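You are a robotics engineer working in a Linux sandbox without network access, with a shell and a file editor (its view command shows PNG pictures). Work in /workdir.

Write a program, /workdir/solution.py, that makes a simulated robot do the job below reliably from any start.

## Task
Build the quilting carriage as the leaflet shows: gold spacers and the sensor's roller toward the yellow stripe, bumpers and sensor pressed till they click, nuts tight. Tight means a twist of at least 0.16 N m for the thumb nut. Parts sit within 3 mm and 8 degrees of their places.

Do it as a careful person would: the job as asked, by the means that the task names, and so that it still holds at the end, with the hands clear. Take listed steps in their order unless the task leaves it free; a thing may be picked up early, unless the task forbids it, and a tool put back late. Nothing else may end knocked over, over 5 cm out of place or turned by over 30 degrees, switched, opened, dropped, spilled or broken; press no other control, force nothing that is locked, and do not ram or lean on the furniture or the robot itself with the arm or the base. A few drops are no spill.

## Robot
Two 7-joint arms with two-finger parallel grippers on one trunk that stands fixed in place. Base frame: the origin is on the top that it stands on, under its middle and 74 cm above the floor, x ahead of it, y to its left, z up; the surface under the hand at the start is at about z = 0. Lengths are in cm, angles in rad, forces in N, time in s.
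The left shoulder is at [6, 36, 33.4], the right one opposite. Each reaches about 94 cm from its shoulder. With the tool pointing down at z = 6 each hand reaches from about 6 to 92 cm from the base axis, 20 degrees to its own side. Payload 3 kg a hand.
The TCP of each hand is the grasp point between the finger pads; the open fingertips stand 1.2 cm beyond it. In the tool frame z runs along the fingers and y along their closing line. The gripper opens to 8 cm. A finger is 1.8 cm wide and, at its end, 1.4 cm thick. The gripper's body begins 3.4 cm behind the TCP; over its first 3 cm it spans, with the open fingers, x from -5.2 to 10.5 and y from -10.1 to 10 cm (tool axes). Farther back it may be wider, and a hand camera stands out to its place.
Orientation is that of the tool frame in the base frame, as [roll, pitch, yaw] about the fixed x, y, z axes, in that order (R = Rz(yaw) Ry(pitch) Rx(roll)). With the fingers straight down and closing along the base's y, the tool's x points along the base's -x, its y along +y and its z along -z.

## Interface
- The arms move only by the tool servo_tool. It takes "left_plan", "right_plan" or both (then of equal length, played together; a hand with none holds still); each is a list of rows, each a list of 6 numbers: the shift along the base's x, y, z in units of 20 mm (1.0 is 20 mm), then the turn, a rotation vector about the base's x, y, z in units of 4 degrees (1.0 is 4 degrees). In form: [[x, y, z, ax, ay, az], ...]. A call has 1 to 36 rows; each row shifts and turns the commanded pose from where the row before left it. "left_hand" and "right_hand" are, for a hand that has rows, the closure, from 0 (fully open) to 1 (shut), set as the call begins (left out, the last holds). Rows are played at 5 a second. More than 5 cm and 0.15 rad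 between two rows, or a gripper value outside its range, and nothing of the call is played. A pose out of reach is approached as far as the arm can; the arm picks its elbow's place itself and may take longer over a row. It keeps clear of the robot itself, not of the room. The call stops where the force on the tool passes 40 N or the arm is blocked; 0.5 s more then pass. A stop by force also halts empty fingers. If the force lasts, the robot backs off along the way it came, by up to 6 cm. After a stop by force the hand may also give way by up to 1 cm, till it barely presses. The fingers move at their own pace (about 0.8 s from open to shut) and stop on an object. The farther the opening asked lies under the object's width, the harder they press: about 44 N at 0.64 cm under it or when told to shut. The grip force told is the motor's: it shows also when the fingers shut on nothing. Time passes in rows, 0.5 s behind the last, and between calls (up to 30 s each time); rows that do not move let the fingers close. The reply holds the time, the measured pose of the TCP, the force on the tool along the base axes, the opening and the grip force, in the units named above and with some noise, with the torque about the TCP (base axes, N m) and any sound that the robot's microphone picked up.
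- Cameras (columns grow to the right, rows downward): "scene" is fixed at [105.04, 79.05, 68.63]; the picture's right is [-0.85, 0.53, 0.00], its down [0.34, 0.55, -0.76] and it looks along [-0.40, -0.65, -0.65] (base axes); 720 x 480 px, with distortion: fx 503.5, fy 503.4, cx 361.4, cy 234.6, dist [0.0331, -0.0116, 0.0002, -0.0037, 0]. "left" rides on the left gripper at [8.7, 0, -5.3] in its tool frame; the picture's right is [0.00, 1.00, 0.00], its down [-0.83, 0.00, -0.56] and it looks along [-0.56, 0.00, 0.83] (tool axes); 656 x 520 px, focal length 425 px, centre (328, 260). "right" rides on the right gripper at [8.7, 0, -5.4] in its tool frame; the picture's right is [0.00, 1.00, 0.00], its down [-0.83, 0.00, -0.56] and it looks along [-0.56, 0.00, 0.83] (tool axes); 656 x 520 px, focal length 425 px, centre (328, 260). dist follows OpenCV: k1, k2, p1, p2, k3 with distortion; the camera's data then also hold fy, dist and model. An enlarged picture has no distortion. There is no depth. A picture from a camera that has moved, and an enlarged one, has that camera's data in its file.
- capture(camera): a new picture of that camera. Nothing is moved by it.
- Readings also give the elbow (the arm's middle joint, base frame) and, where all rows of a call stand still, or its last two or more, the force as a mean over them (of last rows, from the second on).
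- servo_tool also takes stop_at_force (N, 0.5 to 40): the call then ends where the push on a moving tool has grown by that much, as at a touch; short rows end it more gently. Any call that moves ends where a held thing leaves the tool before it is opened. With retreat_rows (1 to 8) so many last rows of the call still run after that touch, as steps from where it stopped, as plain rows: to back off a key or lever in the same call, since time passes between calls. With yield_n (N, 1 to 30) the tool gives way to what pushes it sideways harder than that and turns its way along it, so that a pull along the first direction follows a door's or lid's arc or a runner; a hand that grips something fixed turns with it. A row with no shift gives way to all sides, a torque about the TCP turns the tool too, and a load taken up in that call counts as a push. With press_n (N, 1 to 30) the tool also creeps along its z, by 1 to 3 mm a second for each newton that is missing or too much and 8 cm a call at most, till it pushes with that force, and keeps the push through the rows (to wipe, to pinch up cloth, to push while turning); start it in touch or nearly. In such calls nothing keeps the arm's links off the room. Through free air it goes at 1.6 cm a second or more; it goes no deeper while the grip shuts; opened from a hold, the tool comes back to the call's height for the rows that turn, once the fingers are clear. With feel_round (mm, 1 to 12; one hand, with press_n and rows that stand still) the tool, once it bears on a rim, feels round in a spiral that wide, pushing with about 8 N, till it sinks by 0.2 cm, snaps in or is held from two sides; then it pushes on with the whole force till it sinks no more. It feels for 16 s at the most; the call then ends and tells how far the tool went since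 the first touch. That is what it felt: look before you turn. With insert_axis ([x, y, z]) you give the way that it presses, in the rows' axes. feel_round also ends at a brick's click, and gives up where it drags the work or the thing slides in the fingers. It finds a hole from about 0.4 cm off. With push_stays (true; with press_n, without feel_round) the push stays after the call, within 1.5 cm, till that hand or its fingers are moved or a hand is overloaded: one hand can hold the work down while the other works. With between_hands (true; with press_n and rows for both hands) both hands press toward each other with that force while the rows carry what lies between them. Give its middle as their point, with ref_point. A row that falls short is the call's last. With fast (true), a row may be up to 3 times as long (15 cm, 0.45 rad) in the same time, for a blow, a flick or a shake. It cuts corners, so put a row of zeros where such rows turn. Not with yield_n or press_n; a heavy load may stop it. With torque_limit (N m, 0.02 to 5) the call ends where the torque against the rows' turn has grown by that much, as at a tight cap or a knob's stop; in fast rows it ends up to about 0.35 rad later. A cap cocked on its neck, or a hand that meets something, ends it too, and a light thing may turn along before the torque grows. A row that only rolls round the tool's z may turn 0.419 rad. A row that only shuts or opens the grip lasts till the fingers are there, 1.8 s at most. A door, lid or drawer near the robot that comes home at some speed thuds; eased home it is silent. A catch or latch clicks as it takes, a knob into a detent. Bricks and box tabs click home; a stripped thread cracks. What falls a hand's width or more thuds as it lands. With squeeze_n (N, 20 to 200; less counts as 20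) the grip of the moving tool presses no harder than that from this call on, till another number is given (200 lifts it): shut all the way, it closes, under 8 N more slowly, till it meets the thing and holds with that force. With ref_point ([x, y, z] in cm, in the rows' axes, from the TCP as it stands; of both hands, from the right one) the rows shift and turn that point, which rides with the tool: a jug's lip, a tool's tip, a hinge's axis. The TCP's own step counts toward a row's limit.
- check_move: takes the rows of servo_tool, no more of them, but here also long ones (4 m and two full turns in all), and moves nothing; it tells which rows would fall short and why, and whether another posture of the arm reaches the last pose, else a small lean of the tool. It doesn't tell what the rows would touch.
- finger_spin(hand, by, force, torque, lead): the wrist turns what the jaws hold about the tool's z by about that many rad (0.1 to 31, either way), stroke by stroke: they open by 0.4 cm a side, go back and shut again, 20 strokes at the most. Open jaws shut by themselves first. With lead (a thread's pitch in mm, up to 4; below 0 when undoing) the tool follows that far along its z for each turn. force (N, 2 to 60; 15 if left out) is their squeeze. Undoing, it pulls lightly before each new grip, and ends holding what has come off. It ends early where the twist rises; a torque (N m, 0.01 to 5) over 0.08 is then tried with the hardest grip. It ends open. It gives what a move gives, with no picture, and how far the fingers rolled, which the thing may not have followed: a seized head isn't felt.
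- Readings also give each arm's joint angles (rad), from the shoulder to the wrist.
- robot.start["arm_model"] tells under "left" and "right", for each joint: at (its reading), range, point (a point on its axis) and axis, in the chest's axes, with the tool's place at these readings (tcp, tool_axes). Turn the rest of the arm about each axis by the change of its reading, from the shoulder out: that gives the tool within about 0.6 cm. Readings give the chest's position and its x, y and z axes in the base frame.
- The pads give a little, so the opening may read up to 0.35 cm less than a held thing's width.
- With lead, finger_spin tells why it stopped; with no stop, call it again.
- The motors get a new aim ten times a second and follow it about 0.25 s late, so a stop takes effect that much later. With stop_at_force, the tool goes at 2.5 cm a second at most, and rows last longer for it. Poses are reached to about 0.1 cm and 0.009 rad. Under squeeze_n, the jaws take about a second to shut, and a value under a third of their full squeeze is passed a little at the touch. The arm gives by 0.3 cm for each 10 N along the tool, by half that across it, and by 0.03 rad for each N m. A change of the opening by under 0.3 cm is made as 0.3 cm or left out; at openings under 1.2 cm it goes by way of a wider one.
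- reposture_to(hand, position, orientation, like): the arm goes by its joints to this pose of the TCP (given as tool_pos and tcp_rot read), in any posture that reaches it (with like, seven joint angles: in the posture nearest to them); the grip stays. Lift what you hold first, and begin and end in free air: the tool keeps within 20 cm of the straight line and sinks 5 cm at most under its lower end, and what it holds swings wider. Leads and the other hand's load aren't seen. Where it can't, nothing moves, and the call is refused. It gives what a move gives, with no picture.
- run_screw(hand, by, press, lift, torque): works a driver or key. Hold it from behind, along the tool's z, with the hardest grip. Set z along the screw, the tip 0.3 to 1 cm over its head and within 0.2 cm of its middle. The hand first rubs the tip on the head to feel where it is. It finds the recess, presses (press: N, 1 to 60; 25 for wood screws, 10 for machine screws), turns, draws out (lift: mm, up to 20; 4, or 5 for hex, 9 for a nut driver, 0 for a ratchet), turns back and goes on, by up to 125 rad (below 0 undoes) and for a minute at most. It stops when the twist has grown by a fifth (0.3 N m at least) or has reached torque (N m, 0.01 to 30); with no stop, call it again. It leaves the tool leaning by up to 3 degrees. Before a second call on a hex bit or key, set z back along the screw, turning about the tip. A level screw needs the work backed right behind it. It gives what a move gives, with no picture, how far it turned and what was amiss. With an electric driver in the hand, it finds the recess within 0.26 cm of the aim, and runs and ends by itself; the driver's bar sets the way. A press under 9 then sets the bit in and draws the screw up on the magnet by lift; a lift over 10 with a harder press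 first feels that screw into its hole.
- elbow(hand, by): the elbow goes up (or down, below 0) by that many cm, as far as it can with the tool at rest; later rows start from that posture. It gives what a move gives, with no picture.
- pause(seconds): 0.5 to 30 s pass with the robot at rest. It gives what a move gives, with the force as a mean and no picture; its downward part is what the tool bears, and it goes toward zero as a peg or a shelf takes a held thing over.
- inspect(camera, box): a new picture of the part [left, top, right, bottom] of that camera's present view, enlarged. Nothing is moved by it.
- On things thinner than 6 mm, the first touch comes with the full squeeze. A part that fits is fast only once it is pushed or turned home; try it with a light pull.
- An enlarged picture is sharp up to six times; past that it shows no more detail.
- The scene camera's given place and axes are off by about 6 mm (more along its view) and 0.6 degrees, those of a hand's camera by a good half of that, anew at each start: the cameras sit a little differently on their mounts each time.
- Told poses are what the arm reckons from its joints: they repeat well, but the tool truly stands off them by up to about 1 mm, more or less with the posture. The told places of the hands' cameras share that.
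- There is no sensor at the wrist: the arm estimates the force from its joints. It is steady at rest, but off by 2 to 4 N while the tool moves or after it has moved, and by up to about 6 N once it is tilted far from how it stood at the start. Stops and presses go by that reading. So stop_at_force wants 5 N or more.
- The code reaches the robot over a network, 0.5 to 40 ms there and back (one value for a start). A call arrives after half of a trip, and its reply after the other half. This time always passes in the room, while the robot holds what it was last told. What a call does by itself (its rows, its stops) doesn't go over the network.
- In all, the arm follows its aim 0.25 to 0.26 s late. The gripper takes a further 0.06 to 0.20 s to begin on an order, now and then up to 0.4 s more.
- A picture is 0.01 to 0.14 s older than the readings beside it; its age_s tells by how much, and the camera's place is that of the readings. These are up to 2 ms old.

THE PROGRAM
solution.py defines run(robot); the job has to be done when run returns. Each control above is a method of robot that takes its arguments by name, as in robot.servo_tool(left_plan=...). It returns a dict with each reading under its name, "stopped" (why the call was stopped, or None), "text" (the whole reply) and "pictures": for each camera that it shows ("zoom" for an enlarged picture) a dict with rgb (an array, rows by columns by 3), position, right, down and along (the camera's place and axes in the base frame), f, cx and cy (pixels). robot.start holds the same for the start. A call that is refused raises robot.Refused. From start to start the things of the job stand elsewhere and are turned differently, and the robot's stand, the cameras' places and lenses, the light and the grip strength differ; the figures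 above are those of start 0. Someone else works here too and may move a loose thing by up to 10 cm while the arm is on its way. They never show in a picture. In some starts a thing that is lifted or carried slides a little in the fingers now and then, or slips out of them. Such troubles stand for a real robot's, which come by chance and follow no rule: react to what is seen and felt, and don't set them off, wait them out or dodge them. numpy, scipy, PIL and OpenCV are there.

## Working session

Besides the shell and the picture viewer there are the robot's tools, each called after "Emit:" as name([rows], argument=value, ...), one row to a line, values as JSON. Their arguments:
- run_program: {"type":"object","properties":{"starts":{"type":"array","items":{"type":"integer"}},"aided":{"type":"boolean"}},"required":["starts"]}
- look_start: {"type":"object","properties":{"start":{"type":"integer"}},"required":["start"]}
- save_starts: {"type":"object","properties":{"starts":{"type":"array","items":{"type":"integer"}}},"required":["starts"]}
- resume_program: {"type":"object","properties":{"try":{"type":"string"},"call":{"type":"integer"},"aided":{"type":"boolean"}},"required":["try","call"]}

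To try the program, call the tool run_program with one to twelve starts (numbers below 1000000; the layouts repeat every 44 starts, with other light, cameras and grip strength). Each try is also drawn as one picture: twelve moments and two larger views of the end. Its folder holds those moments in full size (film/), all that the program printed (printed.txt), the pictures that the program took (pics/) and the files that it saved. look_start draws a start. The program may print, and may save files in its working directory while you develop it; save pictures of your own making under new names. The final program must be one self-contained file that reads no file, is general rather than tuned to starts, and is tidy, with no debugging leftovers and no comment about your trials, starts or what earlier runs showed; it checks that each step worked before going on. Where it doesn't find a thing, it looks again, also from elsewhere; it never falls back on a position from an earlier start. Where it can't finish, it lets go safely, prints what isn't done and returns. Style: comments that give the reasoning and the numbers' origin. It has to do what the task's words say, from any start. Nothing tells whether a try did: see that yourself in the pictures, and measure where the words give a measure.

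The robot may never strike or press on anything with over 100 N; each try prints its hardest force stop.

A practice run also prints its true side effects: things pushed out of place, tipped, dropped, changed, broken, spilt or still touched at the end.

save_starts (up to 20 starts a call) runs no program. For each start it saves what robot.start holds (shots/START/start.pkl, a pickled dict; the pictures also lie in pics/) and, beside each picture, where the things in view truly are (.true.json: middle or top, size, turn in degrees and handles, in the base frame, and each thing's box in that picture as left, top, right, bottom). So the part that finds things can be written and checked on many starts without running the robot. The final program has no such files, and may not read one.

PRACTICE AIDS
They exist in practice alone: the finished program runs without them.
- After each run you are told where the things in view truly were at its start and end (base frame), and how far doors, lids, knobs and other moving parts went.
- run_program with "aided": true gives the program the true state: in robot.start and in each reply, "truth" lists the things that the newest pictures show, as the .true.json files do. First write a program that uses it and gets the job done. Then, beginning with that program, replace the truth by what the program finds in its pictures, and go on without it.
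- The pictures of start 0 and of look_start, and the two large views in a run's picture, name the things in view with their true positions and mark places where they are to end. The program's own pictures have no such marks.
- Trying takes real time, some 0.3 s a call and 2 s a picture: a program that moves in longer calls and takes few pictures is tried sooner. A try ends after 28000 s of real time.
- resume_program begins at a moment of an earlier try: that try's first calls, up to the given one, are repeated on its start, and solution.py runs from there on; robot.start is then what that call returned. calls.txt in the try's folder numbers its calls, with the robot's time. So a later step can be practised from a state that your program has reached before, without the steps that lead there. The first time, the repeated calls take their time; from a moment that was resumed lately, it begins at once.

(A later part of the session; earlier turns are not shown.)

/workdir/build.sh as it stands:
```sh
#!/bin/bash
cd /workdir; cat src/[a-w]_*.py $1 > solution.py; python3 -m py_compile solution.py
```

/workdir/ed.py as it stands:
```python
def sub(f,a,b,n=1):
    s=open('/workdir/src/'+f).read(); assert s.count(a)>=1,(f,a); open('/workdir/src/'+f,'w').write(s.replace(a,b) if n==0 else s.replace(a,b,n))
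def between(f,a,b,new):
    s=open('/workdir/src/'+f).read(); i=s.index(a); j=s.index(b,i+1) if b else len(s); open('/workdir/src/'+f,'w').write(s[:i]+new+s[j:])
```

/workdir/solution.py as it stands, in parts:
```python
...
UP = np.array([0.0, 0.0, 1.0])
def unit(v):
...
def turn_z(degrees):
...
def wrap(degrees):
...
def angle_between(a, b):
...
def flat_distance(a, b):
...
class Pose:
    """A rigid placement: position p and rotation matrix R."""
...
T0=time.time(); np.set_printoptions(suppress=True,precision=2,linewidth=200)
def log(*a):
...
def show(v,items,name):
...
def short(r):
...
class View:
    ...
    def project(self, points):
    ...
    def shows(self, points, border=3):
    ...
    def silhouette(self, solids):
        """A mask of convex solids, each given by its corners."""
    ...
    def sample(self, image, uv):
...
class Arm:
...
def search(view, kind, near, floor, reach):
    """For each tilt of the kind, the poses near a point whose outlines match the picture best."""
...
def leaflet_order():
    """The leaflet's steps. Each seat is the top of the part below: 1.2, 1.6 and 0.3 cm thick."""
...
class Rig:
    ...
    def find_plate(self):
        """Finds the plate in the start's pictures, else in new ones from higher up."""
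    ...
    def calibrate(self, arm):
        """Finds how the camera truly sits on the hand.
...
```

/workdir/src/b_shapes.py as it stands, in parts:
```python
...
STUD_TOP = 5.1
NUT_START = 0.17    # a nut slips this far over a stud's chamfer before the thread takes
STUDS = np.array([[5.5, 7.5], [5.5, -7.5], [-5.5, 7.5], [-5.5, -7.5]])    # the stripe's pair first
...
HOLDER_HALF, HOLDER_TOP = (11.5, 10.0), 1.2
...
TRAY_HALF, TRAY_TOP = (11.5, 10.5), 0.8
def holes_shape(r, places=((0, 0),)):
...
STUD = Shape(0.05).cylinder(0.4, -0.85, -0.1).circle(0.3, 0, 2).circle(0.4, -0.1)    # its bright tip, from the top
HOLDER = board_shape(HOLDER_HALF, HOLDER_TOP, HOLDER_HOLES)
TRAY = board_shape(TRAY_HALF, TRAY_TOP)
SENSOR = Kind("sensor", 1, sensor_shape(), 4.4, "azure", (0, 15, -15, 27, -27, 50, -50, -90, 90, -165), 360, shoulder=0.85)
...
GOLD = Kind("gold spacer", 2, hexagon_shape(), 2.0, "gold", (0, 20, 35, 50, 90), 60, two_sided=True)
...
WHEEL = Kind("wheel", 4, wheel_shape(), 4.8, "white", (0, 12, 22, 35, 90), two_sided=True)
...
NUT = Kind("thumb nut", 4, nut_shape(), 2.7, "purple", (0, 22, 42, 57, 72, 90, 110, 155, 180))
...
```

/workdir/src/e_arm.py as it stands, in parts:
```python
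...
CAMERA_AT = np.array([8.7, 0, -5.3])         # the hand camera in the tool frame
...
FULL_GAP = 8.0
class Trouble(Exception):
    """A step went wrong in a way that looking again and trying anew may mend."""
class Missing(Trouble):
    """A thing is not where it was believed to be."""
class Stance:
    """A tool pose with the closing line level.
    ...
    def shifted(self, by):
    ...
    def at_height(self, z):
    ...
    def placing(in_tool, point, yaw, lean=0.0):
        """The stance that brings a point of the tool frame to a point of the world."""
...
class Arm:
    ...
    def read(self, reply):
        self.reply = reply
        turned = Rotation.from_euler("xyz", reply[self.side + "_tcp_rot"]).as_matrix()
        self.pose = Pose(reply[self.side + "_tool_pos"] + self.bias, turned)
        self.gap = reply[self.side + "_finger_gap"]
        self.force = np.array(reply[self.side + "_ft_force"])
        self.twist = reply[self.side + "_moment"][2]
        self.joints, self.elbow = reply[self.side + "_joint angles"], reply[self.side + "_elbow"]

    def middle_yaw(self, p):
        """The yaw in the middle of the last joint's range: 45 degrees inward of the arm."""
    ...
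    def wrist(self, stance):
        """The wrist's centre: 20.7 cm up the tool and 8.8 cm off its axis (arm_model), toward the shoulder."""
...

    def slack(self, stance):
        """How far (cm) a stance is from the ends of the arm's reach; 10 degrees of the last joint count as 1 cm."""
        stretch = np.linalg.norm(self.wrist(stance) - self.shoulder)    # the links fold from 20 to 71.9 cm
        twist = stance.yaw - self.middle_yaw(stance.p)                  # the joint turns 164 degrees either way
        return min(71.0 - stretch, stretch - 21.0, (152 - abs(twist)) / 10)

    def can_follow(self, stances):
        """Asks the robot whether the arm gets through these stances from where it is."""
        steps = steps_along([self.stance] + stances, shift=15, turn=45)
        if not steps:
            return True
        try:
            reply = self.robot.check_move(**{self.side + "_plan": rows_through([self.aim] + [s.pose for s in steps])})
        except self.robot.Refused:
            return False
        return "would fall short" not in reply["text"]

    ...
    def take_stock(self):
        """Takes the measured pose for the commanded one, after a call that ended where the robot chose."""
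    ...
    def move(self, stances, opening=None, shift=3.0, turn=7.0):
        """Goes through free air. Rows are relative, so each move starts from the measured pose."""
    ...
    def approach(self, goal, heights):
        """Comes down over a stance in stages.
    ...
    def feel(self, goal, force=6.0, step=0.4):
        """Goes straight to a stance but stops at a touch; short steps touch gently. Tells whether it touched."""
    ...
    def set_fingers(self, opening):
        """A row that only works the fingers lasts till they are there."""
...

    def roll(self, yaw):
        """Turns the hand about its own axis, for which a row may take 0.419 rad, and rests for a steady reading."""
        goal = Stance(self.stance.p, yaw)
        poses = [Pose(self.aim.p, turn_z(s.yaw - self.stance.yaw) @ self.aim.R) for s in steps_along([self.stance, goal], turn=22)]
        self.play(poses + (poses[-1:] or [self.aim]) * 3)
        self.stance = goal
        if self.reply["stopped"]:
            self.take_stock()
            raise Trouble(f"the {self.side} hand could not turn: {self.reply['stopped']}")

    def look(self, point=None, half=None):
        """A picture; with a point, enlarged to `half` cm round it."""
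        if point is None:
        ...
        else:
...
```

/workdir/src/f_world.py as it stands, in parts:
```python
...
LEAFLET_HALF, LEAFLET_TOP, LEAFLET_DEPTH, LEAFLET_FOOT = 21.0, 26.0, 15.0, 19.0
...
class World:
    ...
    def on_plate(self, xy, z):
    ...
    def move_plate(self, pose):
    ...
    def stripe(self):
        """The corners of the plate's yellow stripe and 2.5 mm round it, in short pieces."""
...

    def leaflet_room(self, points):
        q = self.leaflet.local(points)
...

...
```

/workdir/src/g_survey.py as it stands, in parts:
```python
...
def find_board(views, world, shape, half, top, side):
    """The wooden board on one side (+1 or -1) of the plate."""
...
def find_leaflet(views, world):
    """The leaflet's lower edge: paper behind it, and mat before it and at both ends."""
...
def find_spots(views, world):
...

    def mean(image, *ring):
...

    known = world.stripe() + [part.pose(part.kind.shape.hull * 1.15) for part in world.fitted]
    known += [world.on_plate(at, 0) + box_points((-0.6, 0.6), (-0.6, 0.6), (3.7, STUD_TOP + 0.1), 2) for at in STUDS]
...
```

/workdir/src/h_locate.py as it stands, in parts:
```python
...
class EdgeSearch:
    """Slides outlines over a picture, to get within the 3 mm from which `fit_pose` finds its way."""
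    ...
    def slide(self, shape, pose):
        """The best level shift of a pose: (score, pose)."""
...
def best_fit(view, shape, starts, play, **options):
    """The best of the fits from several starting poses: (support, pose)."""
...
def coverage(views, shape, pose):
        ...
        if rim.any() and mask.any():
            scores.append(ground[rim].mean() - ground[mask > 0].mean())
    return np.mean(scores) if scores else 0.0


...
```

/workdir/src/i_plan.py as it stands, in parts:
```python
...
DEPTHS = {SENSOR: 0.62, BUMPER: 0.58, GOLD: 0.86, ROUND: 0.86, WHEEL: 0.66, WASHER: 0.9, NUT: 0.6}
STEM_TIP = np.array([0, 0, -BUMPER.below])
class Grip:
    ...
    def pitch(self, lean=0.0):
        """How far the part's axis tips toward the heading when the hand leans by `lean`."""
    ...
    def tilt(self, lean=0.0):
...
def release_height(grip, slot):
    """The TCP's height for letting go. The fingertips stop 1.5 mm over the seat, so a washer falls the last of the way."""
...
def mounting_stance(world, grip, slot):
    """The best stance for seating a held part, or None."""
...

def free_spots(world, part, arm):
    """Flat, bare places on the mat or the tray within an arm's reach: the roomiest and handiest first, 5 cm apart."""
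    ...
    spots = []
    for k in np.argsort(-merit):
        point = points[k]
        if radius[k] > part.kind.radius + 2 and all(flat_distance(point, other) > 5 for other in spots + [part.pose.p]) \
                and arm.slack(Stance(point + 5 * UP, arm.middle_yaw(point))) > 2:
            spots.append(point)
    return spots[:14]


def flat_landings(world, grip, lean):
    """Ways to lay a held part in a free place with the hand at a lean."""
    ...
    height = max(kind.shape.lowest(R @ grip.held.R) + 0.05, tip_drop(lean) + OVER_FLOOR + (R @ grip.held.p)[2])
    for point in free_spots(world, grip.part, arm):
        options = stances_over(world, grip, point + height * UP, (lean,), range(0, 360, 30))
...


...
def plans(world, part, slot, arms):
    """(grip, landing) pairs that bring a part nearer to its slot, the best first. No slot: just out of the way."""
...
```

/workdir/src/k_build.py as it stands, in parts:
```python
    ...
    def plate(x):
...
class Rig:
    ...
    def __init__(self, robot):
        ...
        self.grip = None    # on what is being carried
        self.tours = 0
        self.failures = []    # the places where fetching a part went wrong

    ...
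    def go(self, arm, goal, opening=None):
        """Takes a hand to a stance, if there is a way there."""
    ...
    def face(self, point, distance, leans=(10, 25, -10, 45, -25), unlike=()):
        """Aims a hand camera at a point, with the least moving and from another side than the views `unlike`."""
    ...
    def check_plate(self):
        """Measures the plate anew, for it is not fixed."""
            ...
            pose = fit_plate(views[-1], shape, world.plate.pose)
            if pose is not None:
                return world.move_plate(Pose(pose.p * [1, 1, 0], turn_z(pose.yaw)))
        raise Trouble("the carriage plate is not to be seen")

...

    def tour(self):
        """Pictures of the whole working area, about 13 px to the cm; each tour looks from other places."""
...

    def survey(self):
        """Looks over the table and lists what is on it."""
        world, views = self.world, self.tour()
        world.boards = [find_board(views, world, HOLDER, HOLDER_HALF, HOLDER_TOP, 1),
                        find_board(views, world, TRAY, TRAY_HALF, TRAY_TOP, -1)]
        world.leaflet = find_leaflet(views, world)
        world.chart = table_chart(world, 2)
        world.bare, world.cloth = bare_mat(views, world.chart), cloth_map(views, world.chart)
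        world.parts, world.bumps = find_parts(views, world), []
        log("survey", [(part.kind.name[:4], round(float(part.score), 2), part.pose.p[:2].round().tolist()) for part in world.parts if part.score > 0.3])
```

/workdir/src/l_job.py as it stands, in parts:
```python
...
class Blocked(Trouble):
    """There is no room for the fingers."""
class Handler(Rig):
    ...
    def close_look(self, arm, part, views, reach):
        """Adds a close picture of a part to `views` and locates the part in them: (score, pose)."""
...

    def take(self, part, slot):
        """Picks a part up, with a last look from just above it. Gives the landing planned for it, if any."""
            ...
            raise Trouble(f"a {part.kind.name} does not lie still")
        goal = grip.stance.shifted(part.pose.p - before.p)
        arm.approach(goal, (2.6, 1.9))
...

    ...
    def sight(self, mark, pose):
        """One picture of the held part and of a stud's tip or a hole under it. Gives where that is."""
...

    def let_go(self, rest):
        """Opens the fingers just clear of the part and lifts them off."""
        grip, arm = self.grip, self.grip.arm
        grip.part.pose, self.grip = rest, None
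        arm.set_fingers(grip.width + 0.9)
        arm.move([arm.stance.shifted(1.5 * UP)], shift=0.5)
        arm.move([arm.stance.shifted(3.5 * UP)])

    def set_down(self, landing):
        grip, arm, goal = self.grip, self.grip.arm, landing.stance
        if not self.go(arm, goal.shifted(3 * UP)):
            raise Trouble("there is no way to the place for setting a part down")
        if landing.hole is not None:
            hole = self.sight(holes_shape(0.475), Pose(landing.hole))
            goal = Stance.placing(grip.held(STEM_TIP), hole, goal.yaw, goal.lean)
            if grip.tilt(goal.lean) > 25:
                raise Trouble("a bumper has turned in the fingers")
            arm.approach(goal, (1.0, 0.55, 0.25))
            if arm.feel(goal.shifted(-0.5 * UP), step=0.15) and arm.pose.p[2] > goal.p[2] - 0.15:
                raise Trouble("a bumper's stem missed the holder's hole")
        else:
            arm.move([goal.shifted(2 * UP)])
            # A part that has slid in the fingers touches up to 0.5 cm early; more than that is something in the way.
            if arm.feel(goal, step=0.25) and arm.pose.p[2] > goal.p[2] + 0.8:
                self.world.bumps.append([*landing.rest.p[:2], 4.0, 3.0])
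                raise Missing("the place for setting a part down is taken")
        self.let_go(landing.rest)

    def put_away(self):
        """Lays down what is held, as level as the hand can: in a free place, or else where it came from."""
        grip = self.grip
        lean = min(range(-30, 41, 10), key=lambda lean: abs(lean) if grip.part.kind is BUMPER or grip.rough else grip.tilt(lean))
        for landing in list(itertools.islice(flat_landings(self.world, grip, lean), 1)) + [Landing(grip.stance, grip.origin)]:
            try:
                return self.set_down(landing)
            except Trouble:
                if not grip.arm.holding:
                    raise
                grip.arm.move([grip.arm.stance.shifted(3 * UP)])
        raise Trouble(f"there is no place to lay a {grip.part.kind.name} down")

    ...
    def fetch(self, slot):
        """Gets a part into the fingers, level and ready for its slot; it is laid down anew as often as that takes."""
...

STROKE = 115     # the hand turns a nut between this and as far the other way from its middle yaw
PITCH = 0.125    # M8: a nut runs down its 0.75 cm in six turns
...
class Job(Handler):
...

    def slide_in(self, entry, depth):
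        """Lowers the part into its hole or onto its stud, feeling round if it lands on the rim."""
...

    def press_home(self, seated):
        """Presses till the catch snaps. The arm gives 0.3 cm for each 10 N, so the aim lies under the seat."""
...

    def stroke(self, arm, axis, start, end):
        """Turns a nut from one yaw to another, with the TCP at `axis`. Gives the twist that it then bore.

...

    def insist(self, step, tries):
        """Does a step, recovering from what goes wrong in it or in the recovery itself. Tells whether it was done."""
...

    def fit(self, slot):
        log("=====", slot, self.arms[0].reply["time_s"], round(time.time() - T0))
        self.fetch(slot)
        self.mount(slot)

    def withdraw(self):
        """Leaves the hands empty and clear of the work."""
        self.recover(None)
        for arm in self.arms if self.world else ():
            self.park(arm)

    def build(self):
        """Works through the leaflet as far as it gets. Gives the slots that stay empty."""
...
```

```bash
cd /workdir && python3 - <<'E'
from ed import *
# --- vision
sub('h_locate.py','''            scores.append(ground[rim].mean() - ground[mask > 0].mean())''',
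'''            hollow = ground[mask > 0].mean()    # up to 0.5 for steel, which mirrors the mat
            scores.append(ground[rim].mean() - hollow if hollow < 0.75 else -1.0)''')
# --- arm
between('e_arm.py','    def slack(self','    def can_follow','''    def slack(self, stance):
        """How far (cm) a stance is from the ends of the arm's reach; 10 degrees of the last joint count as 1 cm."""
        stretch = np.linalg.norm(self.wrist(stance) - self.shoulder)    # the links fold from 20 to 71.9 cm
        twist = stance.yaw - self.middle_yaw(stance.p)                  # the joint turns 164 degrees either way
        # check_move keeps the hand's axis about 20 cm from the other arm's foot and 13 cm from the mast between them.
        keep_off = min(flat_distance(point, centre) - radius for point in (stance.p, stance.pose(-20 * UP))
                       for centre, radius in ((self.shoulder * [1, -1, 1], 20), ((0, 0), 13)))
        return min(71.0 - stretch, stretch - 21.0, (152 - abs(twist)) / 10, keep_off)

''')
between('e_arm.py','    def roll(self','    def look(self','''    def spin(self, by, torque):
        """Turns a nut down its thread by so many rad. Gives how far the fingers went and whether it bore the torque."""
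        self.read(self.robot.finger_spin(hand=self.side, by=by, lead=10 * PITCH, torque=torque))
        self.take_stock()
        log("spin", by, torque, self.pose.p, round(self.stance.yaw), self.gap, short(self.reply), self.reply["stopped"], self.reply["time_s"], round(time.time() - T0))
        return self.reply["fingers rolled"], "torque asked for" in self.reply["text"]

''')
sub('e_arm.py','''        self.twist = reply[self.side + "_moment"][2]\n''','')
sub('e_arm.py','''        self.force = np.array(reply[self.side + "_ft_force"])\n''','')
sub('b_shapes.py','NUT_START = 0.17','PITCH = 0.125       # the studs are M8\nNUT_START = 0.17')
# --- world
sub('f_world.py','''    def leaflet_room(self''','''    def leaflet_sheet(self):
        """The corners of the leaflet's sheet, in tiles."""
        slope = np.array([-LEAFLET_DEPTH, 0, LEAFLET_TOP])
        return [self.leaflet([(a + i) / 4 * slope + [0, (b + j) / 3 * LEAFLET_HALF, 0] for i in (0, 1) for j in (0, 1)])
                for a in range(4) for b in range(-3, 3)]

    def leaflet_room(self''')
sub('g_survey.py','known = world.stripe() + [','known = world.stripe() + world.leaflet_sheet() + [')
between('k_build.py','    def tour(self','    def survey(self','''    def view_of(self, point):
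        """A wide picture round a point, about 13 px to the cm, in a list; empty if no camera gets there."""
        try:
            return [self.face(point, 33, leans=(22, 8, -10, 40, -25)).look()]
        except Trouble as trouble:
            print(f"one place was left out of the tour: {trouble}")
            return []

    def tour(self):
        """Eight pictures spread over the working area; each tour looks from other places."""
        offset = ((0, 0), (3, 8), (-4, -7))[self.tours % 3]
        self.tours += 1
        stops = [(x, y) for k, y in enumerate((42, 15, -12, -39)) for x in ((-11, 10) if k % 2 else (10, -11))]
        return [view for stop in stops for view in self.view_of(self.world.on_plate(np.add(stop, offset), 0))]

    def fill_gaps(self, views):
        """Adds pictures of the largest patches of the working area that the views show badly or not at all."""
        world = self.world
        points = world.plate.pose([[x, y, 1] for x in range(-28, 25, 2) for y in range(-54, 53, 2)])
        points, known = points[world.leaflet_room(points) > 1], 0
        for _ in range(6):
            for view in views[known:]:
                hidden = view.sample(view.silhouette(world.leaflet_sheet()), view.project(points)[None])[0] > 0
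                points = points[~view.shows(points, border=25) | hidden | (np.linalg.norm(points - view.camera.p, axis=1) > 55)]
                if len(points) < 6:
                    return
            near, known = np.linalg.norm(points[:, None] - points, axis=2) < 10, len(views)
            patch = near[near.sum(1).argmax()]
            if patch.sum() < 6:
                return
            log("gap", points[patch].mean(0), patch.sum(), len(points))
            views += self.view_of(points[patch].mean(0))
            if patch.all():
                return
            points = points[~patch]

''')
between('k_build.py','        world.boards = [find_board','        world.chart =','''        world.leaflet = find_leaflet(views, world)
        self.fill_gaps(views)
        world.boards = [find_board(views, world, HOLDER, HOLDER_HALF, HOLDER_TOP, 1),
                        find_board(views, world, TRAY, TRAY_HALF, TRAY_TOP, -1)]
''')
# --- planning
sub('i_plan.py','def free_spots(world, part, arm):','def free_spots(world, part, arm, lean):')
between('i_plan.py','    for k in np.argsort(-merit):','def flat_landings','''    for k in np.argsort(-merit):
        point = points[k]
        if radius[k] > part.kind.radius + 2 and len(spots) < 14 and all(flat_distance(point, other) > 5 for other in spots + [part.pose.p]) \\
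                and any(arm.slack(Stance(point + 5 * UP, arm.middle_yaw(point) + turn, lean)) > 2 for turn in (-135, -45, 45, 135)):
            spots.append(point)
    return spots


''')
sub('i_plan.py','free_spots(world, grip.part, arm):','free_spots(world, grip.part, arm, lean):')
# --- handling
between('l_job.py','    def take(self','        goal = grip.stance.shifted(part.pose.p','''    def get_over(self, part, slot):
        """Brings an open hand over a part by the best plan that the arm can follow. Gives that plan."""
        refused = []
        for grip, landing in plans(self.world, part, slot, self.arms):
            sort = (grip.arm, landing is None, grip.rough)
            if refused.count(sort) < 3:
                log("plan", grip.arm.side, grip.stance.p, round(grip.stance.yaw), grip.stance.lean, round(grip.opening, 1), round(grip.room, 2), "ROUGH" * grip.rough, landing and (landing.stance.p, round(landing.stance.yaw), landing.stance.lean, round(grip.tilt(landing.stance.lean)), landing.hole), round(time.time() - T0))
                if self.go(grip.arm, grip.stance.shifted(5 * UP), grip.opening) and grip.arm.can_follow([grip.stance]):
                    return grip, landing
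                refused.append(sort)
        raise Blocked(f"the fingers cannot get at a {part.kind.name}")

    def take(self, part, slot):
        """Picks a part up, with a last look from just above it. Gives the landing planned for it, if any."""
        views = []
        for _ in range(4):
            grip, landing = self.get_over(part, slot)
            arm, before = grip.arm, part.pose
            score, pose = self.close_look(arm, part, views, 0.6)
            if score < 0.6:
                self.world.parts.remove(part)
                raise Missing(f"a {part.kind.name} has been moved")
            # On its rim steel shows little from some sides; then the first measure stands.
            if score > 0.9:
                part.pose = pose
            turned = min(angle_between(part.pose.axis, sign * before.axis) for sign in (1, -1))
            if np.linalg.norm(part.pose.p - before.p) < 0.3 and turned < 7:
                break
        else:
            raise Trouble(f"a {part.kind.name} does not lie still")
''')
between('l_job.py','    def let_go(self','    def put_away(self','''    def let_go(self, rest):
        """Opens the fingers just clear of the part and lifts them off."""
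        grip, self.grip = self.grip, None
        grip.part.pose = rest
        grip.arm.lift_off(grip.width + 0.9)

    def stand_in_hole(self, landing):
        """Feels a bumper's stem into a hole of the holder board."""
        grip, arm = self.grip, self.grip.arm
        seen = self.sight(holes_shape(0.475), Pose(landing.hole))
        if grip.tilt(landing.stance.lean) > 25:
            raise Trouble("a bumper has turned in the fingers")
        # The camera looks almost level here and cannot tell the range. So the board's known place
        # gives the first guess along the line of sight, and the stem tries nearer and farther.
        ray = unit(seen - arm.pose(CAMERA_AT))
        hole = seen + ray * ((landing.hole - seen) @ ray)
        for farther in (0, 0.25, -0.25, 0.5, -0.5):
            goal = Stance.placing(grip.held(STEM_TIP), hole + farther * unit(ray * [1, 1, 0]), landing.stance.yaw, landing.stance.lean)
            arm.approach(goal, (1.0, 0.55, 0.25))
            if not arm.feel(goal.shifted(-0.5 * UP), step=0.15) or arm.pose.p[2] < goal.p[2] - 0.25:
                return log("stem", farther, hole - landing.hole)
            arm.move([arm.stance.shifted(0.6 * UP)])
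        raise Trouble("a bumper's stem missed the holder's hole")

    def set_down(self, landing):
        arm, goal = self.grip.arm, landing.stance
        if not self.go(arm, goal.shifted(3 * UP)):
            self.world.bumps.append([*landing.rest.p[:2], 2.0, 0.0])
            raise Trouble("there is no way to the place for setting a part down")
        if landing.hole is not None:
            self.stand_in_hole(landing)
        else:
            arm.move([goal.shifted(2 * UP)])
            # A part that has slid in the fingers touches up to 0.5 cm early; more than that is something in the way.
            if arm.feel(goal, step=0.25) and arm.pose.p[2] > goal.p[2] + 0.8:
                self.world.bumps.append([*landing.rest.p[:2], 4.0, 3.0])
                raise Missing("the place for setting a part down is taken")
        self.let_go(landing.rest)

''')
sub('e_arm.py','''    def spin(self''','''    def lift_off(self, opening):
        self.set_fingers(opening)
        self.move([self.stance.shifted(1.5 * UP)], shift=0.5)
        self.move([self.stance.shifted(3.5 * UP)])

    def spin(self''')
between('l_job.py','STROKE = 115','    def slide_in','''THREAD = 37.0    # rad from where a nut takes to where it seats: 0.73 cm
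TORQUE = 0.28    # N m: the task's 0.16 and the 0.1 by which the wrist's reading may be off; the plate turns along at 0.45


class Job(Handler):
    def __init__(self, robot):
        super().__init__(robot)
        self.placed = None    # the grip by which a part was brought to the slot in work, till it has been checked there

    def mount(self, slot):
        """Fits the held part and lets go of it."""
        grip, arm, kind, world = self.grip, self.grip.arm, slot.kind, self.world
        stance, low = mounting_stance(world, grip, slot), np.array([0, 0, -kind.below])
        mark = world.plate.pose @ Pose([*slot.at, slot.entry])
        # The camera looks under the part at about 45 degrees, so that hovers a good radius over the mark.
        hover = 2.5 if kind is SENSOR else max(2.0, kind.radius + 0.8)
        if stance is None or not self.go(arm, Stance.placing(grip.held(low), mark.p + hover * UP, stance.yaw)):
            raise Trouble(f"there is no way to the place of the {slot}")
        self.placed = grip if slot.on_stud else None    # if it slips out from here on, it may fall onto its stud
        point = self.sight(slot.mark, mark)
        if grip.tilt() > (4 if kind is NUT else 12):
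            raise Trouble(f"a {kind.name} has turned in the fingers")
        lean = -grip.pitch() if grip.tilt() > 3 and kind is not NUT else 0
        yaw = stance.yaw + (wrap(mark.yaw - (arm.pose @ grip.held).yaw) if kind is SENSOR else 0)
        entry = Stance.placing(grip.held(low), point, yaw, lean)
        seated = entry.shifted((slot.seat - slot.entry + kind.shoulder - kind.below) * UP)
        arm.sounds = ""
        arm.approach(entry, (1.0, 0.55, 0.25))
        if kind is NUT:
            if not arm.feel(entry.shifted(-0.8 * UP), step=0.15) or arm.pose.p[2] > entry.p[2] + 0.2:
                raise Missing("a thumb nut did not come to rest on its stud")
            log("nut touch", arm.pose.p - entry.p)
            self.grip, arm.holding = None, False
            return self.screw_down(arm, np.r_[point[:2], seated.p[2]], THREAD)
        self.slide_in(entry, min(0.9, entry.p[2] - seated.p[2] - 0.25))
        if slot.on_stud:
            arm.feel(arm.stance.at_height(release_height(grip, slot)))
        else:
            self.press_home(seated)
        self.placed = grip
        self.let_go(slot.pose(world))

''')
between('l_job.py','    def stroke(self','    def insist(self','''    def screw_down(self, arm, seat, way):
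        """Runs the nut between the fingers down about `way` rad, tightens it and lifts off. `seat` is the TCP's last place."""
        turned, was_tight = 0.0, False
        while turned < THREAD + 15:
            rolled, tight = arm.spin(2.0 if was_tight else 10.0, TORQUE)
            turned += max(rolled, 2.0)
            # The torque is only an estimate, so it has to be met twice running, and not before the thread is used up.
            if tight and was_tight and rolled < 1.5 and turned > way - 4:
                log("TIGHT", turned)
                return arm.lift_off(NUT.width + 0.9)
            was_tight = tight
            # The hand wanders by about 0.5 mm a stroke and would drag the loose plate along.
            arm.move([Stance([*seat[:2], max(seat[2], arm.pose.p[2])], arm.stance.yaw)], NUT.width + 0.9)
        raise Trouble("a thumb nut does not get tight")

    def come_back(self, slot):
        """Returns over a part that was left on its stud when something went wrong. A nut is screwed on from there."""
        self.check_plate()
        arm, seat = self.placed.arm, slot.pose(self.world).p + DEPTHS[slot.kind] * UP
        stance = Stance(seat + 0.4 * UP, arm.middle_yaw(seat) + 45 * arm.sign)
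        if not self.go(arm, stance.shifted(5 * UP), slot.kind.width + 1.4):
            raise Trouble(f"there is no way to the place of the {slot}")
        if slot.kind is NUT:
            if not arm.feel(stance):
                arm.set_fingers(0)
            if abs(arm.gap - NUT.width) > 0.4:
                self.placed = None
                raise Missing("a thumb nut has come off its stud")
            self.screw_down(arm, seat, 0)

    def check_seat(self, slot):
        """Looks whether the part just let go sits in its place, and whether the plate has moved."""
        world, kind, seated = self.world, slot.kind, slot.pose(self.world)
        arm, part = self.placed.arm, self.placed.part
        view = arm.look(seated.p, 3.4)
        edges, flat = EdgeSearch(view, seated.p, 1.2), (0.3, 0.3, 0.01, 1, 1, 10)
        starts = [edges.slide(kind.shape, seated @ Pose(R=turn_z(turn)))[1] for turn in ((0, 15, 30, 45) if kind is GOLD else (0,))]
        support, pose = best_fit(view, kind.shape, starts + [seated], flat)
        log("VERIFY", slot, round(support, 2), pose.p - seated.p, round(pose.tilt, 1), round(wrap(pose.yaw - seated.yaw)))
        show(view, [(kind.shape, pose)], "verify")
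        if slot.on_stud:    # what has clicked sits
            # Seen aslant, a part that hangs too high seems to lie beside the stud's tip, or a nut beside its wheel.
            shape, z = (WHEEL.shape, 3.0) if kind is NUT else (STUD, STUD_TOP)
            starts = [Pose([pose.p[0] + x, pose.p[1] + y, z]) for x, y in itertools.product((0, -0.3, 0.3), repeat=2)]
            seen, axis = best_fit(view, shape, starts, flat)
            log("axis", round(seen, 2), round(flat_distance(axis.p, pose.p), 2))
            if support < 0.5 or flat_distance(axis.p, pose.p) > 0.25:
                # A nut may be on its thread, so it must not be pulled. Anything else counts as loose again.
                self.placed = self.placed if kind is NUT else None
                raise Missing(f"the {slot} does not sit right")
        part.pose, self.placed = seated, None
        world.parts = [other for other in world.parts if other is not part]
        world.fitted.append(part)
        self.plate_moved = kind is NUT or flat_distance(pose.p, seated.p) > 0.35

    def recover(self, trouble):
        """Gets the hands empty and clear after a step went wrong, and looks round again if things have moved."""
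        if self.grip is not None and not self.grip.arm.holding:
            self.grip = None
        for arm in self.arms:
            if arm.pose.p[2] < 8.5:
                if not arm.holding:
                    arm.set_fingers(max(arm.opening, min(arm.gap + 1, FULL_GAP)))
                arm.move([arm.stance.at_height(9)], shift=1)
        if self.grip is not None:
            self.placed = None
            self.put_away()
        if isinstance(trouble, Missing) and self.placed is None:
            self.check_plate()
            self.survey()

''')
between('l_job.py','    def fit(self','    def withdraw','''    def fit(self, slot):
        log("=====", slot, self.arms[0].reply["time_s"], round(time.time() - T0))
        if self.placed is None:
            if self.plate_moved:
                self.check_plate()
            self.fetch(slot)
            self.mount(slot)
        else:
            self.come_back(slot)
        self.check_seat(slot)

''')
sub('k_build.py','''        self.tours = 0
''','''        self.plate_moved = False
        self.tours = 0
''')
sub('k_build.py','''            if pose is not None:
                return world.move_plate(''','''            if pose is not None:
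                self.plate_moved = False
                return world.move_plate(''')
E
grep -n "rolled" runs/017_start44/solution.py | head; grep -n "\.force\|\.twist" src/[a-w]_*.py; grep -n -A8 "finger_spin" runs/017_start44/solution.py | head -40; cat src/x_nut.py
```

```text
1822:            arm.read(self.robot.finger_spin(hand=arm.side, by=20, lead=1.25, torque=0.25, force=15))
1823-            arm.take_stock()
1824-            log("spin", arm.pose.p - seated.p, round(arm.stance.yaw), arm.gap, short(arm.reply)[0], arm.reply["time_s"], arm.reply[arm.side + "_moment"], arm.force)
1825-            show(arm.look(arm.pose([0, 0, 0.8]), 2.5), [(NUT.shape, arm.pose @ self.grip.held)], "spun")
1826-            if "twist" in arm.reply["text"]:
1827-                break
1828-
1829-    def verify(self, arm, slot, part):
1830-        seated = slot.pose(self.world)

def run(robot):
    job = Job(robot)
    job.find_plate()
    for arm in job.arms[::-1]:
        job.calibrate(arm)
    job.survey()
    order = leaflet_order()
    for k, slot in enumerate([order[i] for i in (3, 7, 11, 15, 6, 10, 14, 18)]):
        for attempt in range(3):
            try:
                log("=====", slot, job.arms[0].reply["time_s"], round(time.time() - T0))
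                if slot.kind is WASHER and attempt == 0:
                    job.fetch(slot)
                    part = job.grip.part
                    job.set_down(flat_landing(job.world, job.grip, 0, lambda rest: True))
                    part.failures = -5
                job.fetch(slot)
                job.mount(slot)
                break
            except Trouble as trouble:
                log("TROUBLE", trouble)
                job.recover(trouble)
        else:
            return
```

```bash
cd /workdir && sed -n 1812,1823p runs/017_start44/solution.py; python3 - <<'E'
from ed import *
sub('l_job.py','''            self.grip, arm.holding = None, False
''','''            self.grip, arm.holding = None, False
            arm.move([arm.stance.at_height(arm.pose.p[2] - 0.06)])    # 2 N of the arm's give, for the thread to take
''')
E
cat > src/x_nut.py <<'E'


def run(robot):
    job = Job(robot)
    spin0, count = Arm.spin, [0]
    inject = int(abs(robot.start["left_tool_pos"][0]) * 100) % 2
    def spin1(self, by, torque):
        count[0] += 1
        if inject and count[0] == 3:
            raise Trouble("INJECTED")
        try:
            return spin0(self, by, torque)
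        except KeyError:
            import re
            return float(re.search(r"fingers rolled: (-?[\d.]+)", self.reply["text"])[1]), "torque asked for" in self.reply["text"]
    Arm.spin = spin1
    job.find_plate()
    for arm in job.arms[::-1]:
        job.calibrate(arm)
    job.survey()
    order = leaflet_order()
    for slot in [order[i] for i in (1, 2, 4, 8, 12, 16)]:
        if not job.insist(lambda: job.fit(slot), 4):
            break
    job.check_plate()
    log("DONE", round(time.time() - T0))
E
./build.sh src/x_nut.py; python3 t7.py 2>&1 | tail -5
```

```text
        else:
            raise Trouble(f"the {self.grip.part.kind.name} did not click")
        if not arm.reply["stopped"]:
            arm.move([arm.stance.at_height(arm.pose.p[2] + 0.1)])

    def screw_on(self, entry, seated):
        arm = self.grip.arm
        arm.feel(entry.shifted(-0.8 * UP), step=0.15)
        log("nut touch", arm.pose.p[2] - entry.p[2])
        for k in range(6):
            arm.read(self.robot.finger_spin(hand=arm.side, by=20, lead=1.25, torque=0.25, force=15))
            arm.take_stock()
```

```bash
cd /workdir && ls && wc -l src/* && cat src/x_nut.py && cat build.sh lg.sh
```

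```text
__pycache__
build.sh
ed.py
lg.sh
mont.py
pics
runs
shots
solution.py
src
start0
t1.py
t10.py
t11.py
t12.py
t2.py
t3.py
t4.py
t5.py
t6.py
t7.py
t8.py
t9.py
tools.py
util.py
    84 src/a_head.py
    17 src/a_log.py
   231 src/b_shapes.py
   159 src/c_view.py
    90 src/d_colour.py
   241 src/e_arm.py
   184 src/f_world.py
   107 src/g_survey.py
    95 src/h_locate.py
   299 src/i_plan.py
   188 src/k_build.py
   409 src/l_job.py
    33 src/x_collect.py
    12 src/x_elbow.py
    77 src/x_exp.py
    28 src/x_exp2.py
    26 src/x_nut.py
    18 src/x_probe.py
    47 src/x_reach.py
  2345 total


def run(robot):
    job = Job(robot)
    spin0, count = Arm.spin, [0]
    inject = int(abs(robot.start["left_tool_pos"][0]) * 100) % 2
    def spin1(self, by, torque):
        count[0] += 1
        if inject and count[0] == 3:
            raise Trouble("INJECTED")
        try:
            return spin0(self, by, torque)
        except KeyError:
            import re
            return float(re.search(r"fingers rolled: (-?[\d.]+)", self.reply["text"])[1]), "torque asked for" in self.reply["text"]
    Arm.spin = spin1
    job.find_plate()
    for arm in job.arms[::-1]:
        job.calibrate(arm)
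    job.survey()
    order = leaflet_order()
    for slot in [order[i] for i in (1, 2, 4, 8, 12, 16)]:
        if not job.insist(lambda: job.fit(slot), 4):
            break
    job.check_plate()
    log("DONE", round(time.time() - T0))
#!/bin/bash
cd /workdir; cat src/[a-w]_*.py $1 > solution.py; python3 -m py_compile solution.py
#!/bin/bash
grep -v "^   [lr] \|^    \[v\|^plate\|^leaflet\|^survey\|^look\|^sight\|^grip" runs/$1/log.txt | cut -c1-${2:-200}
```

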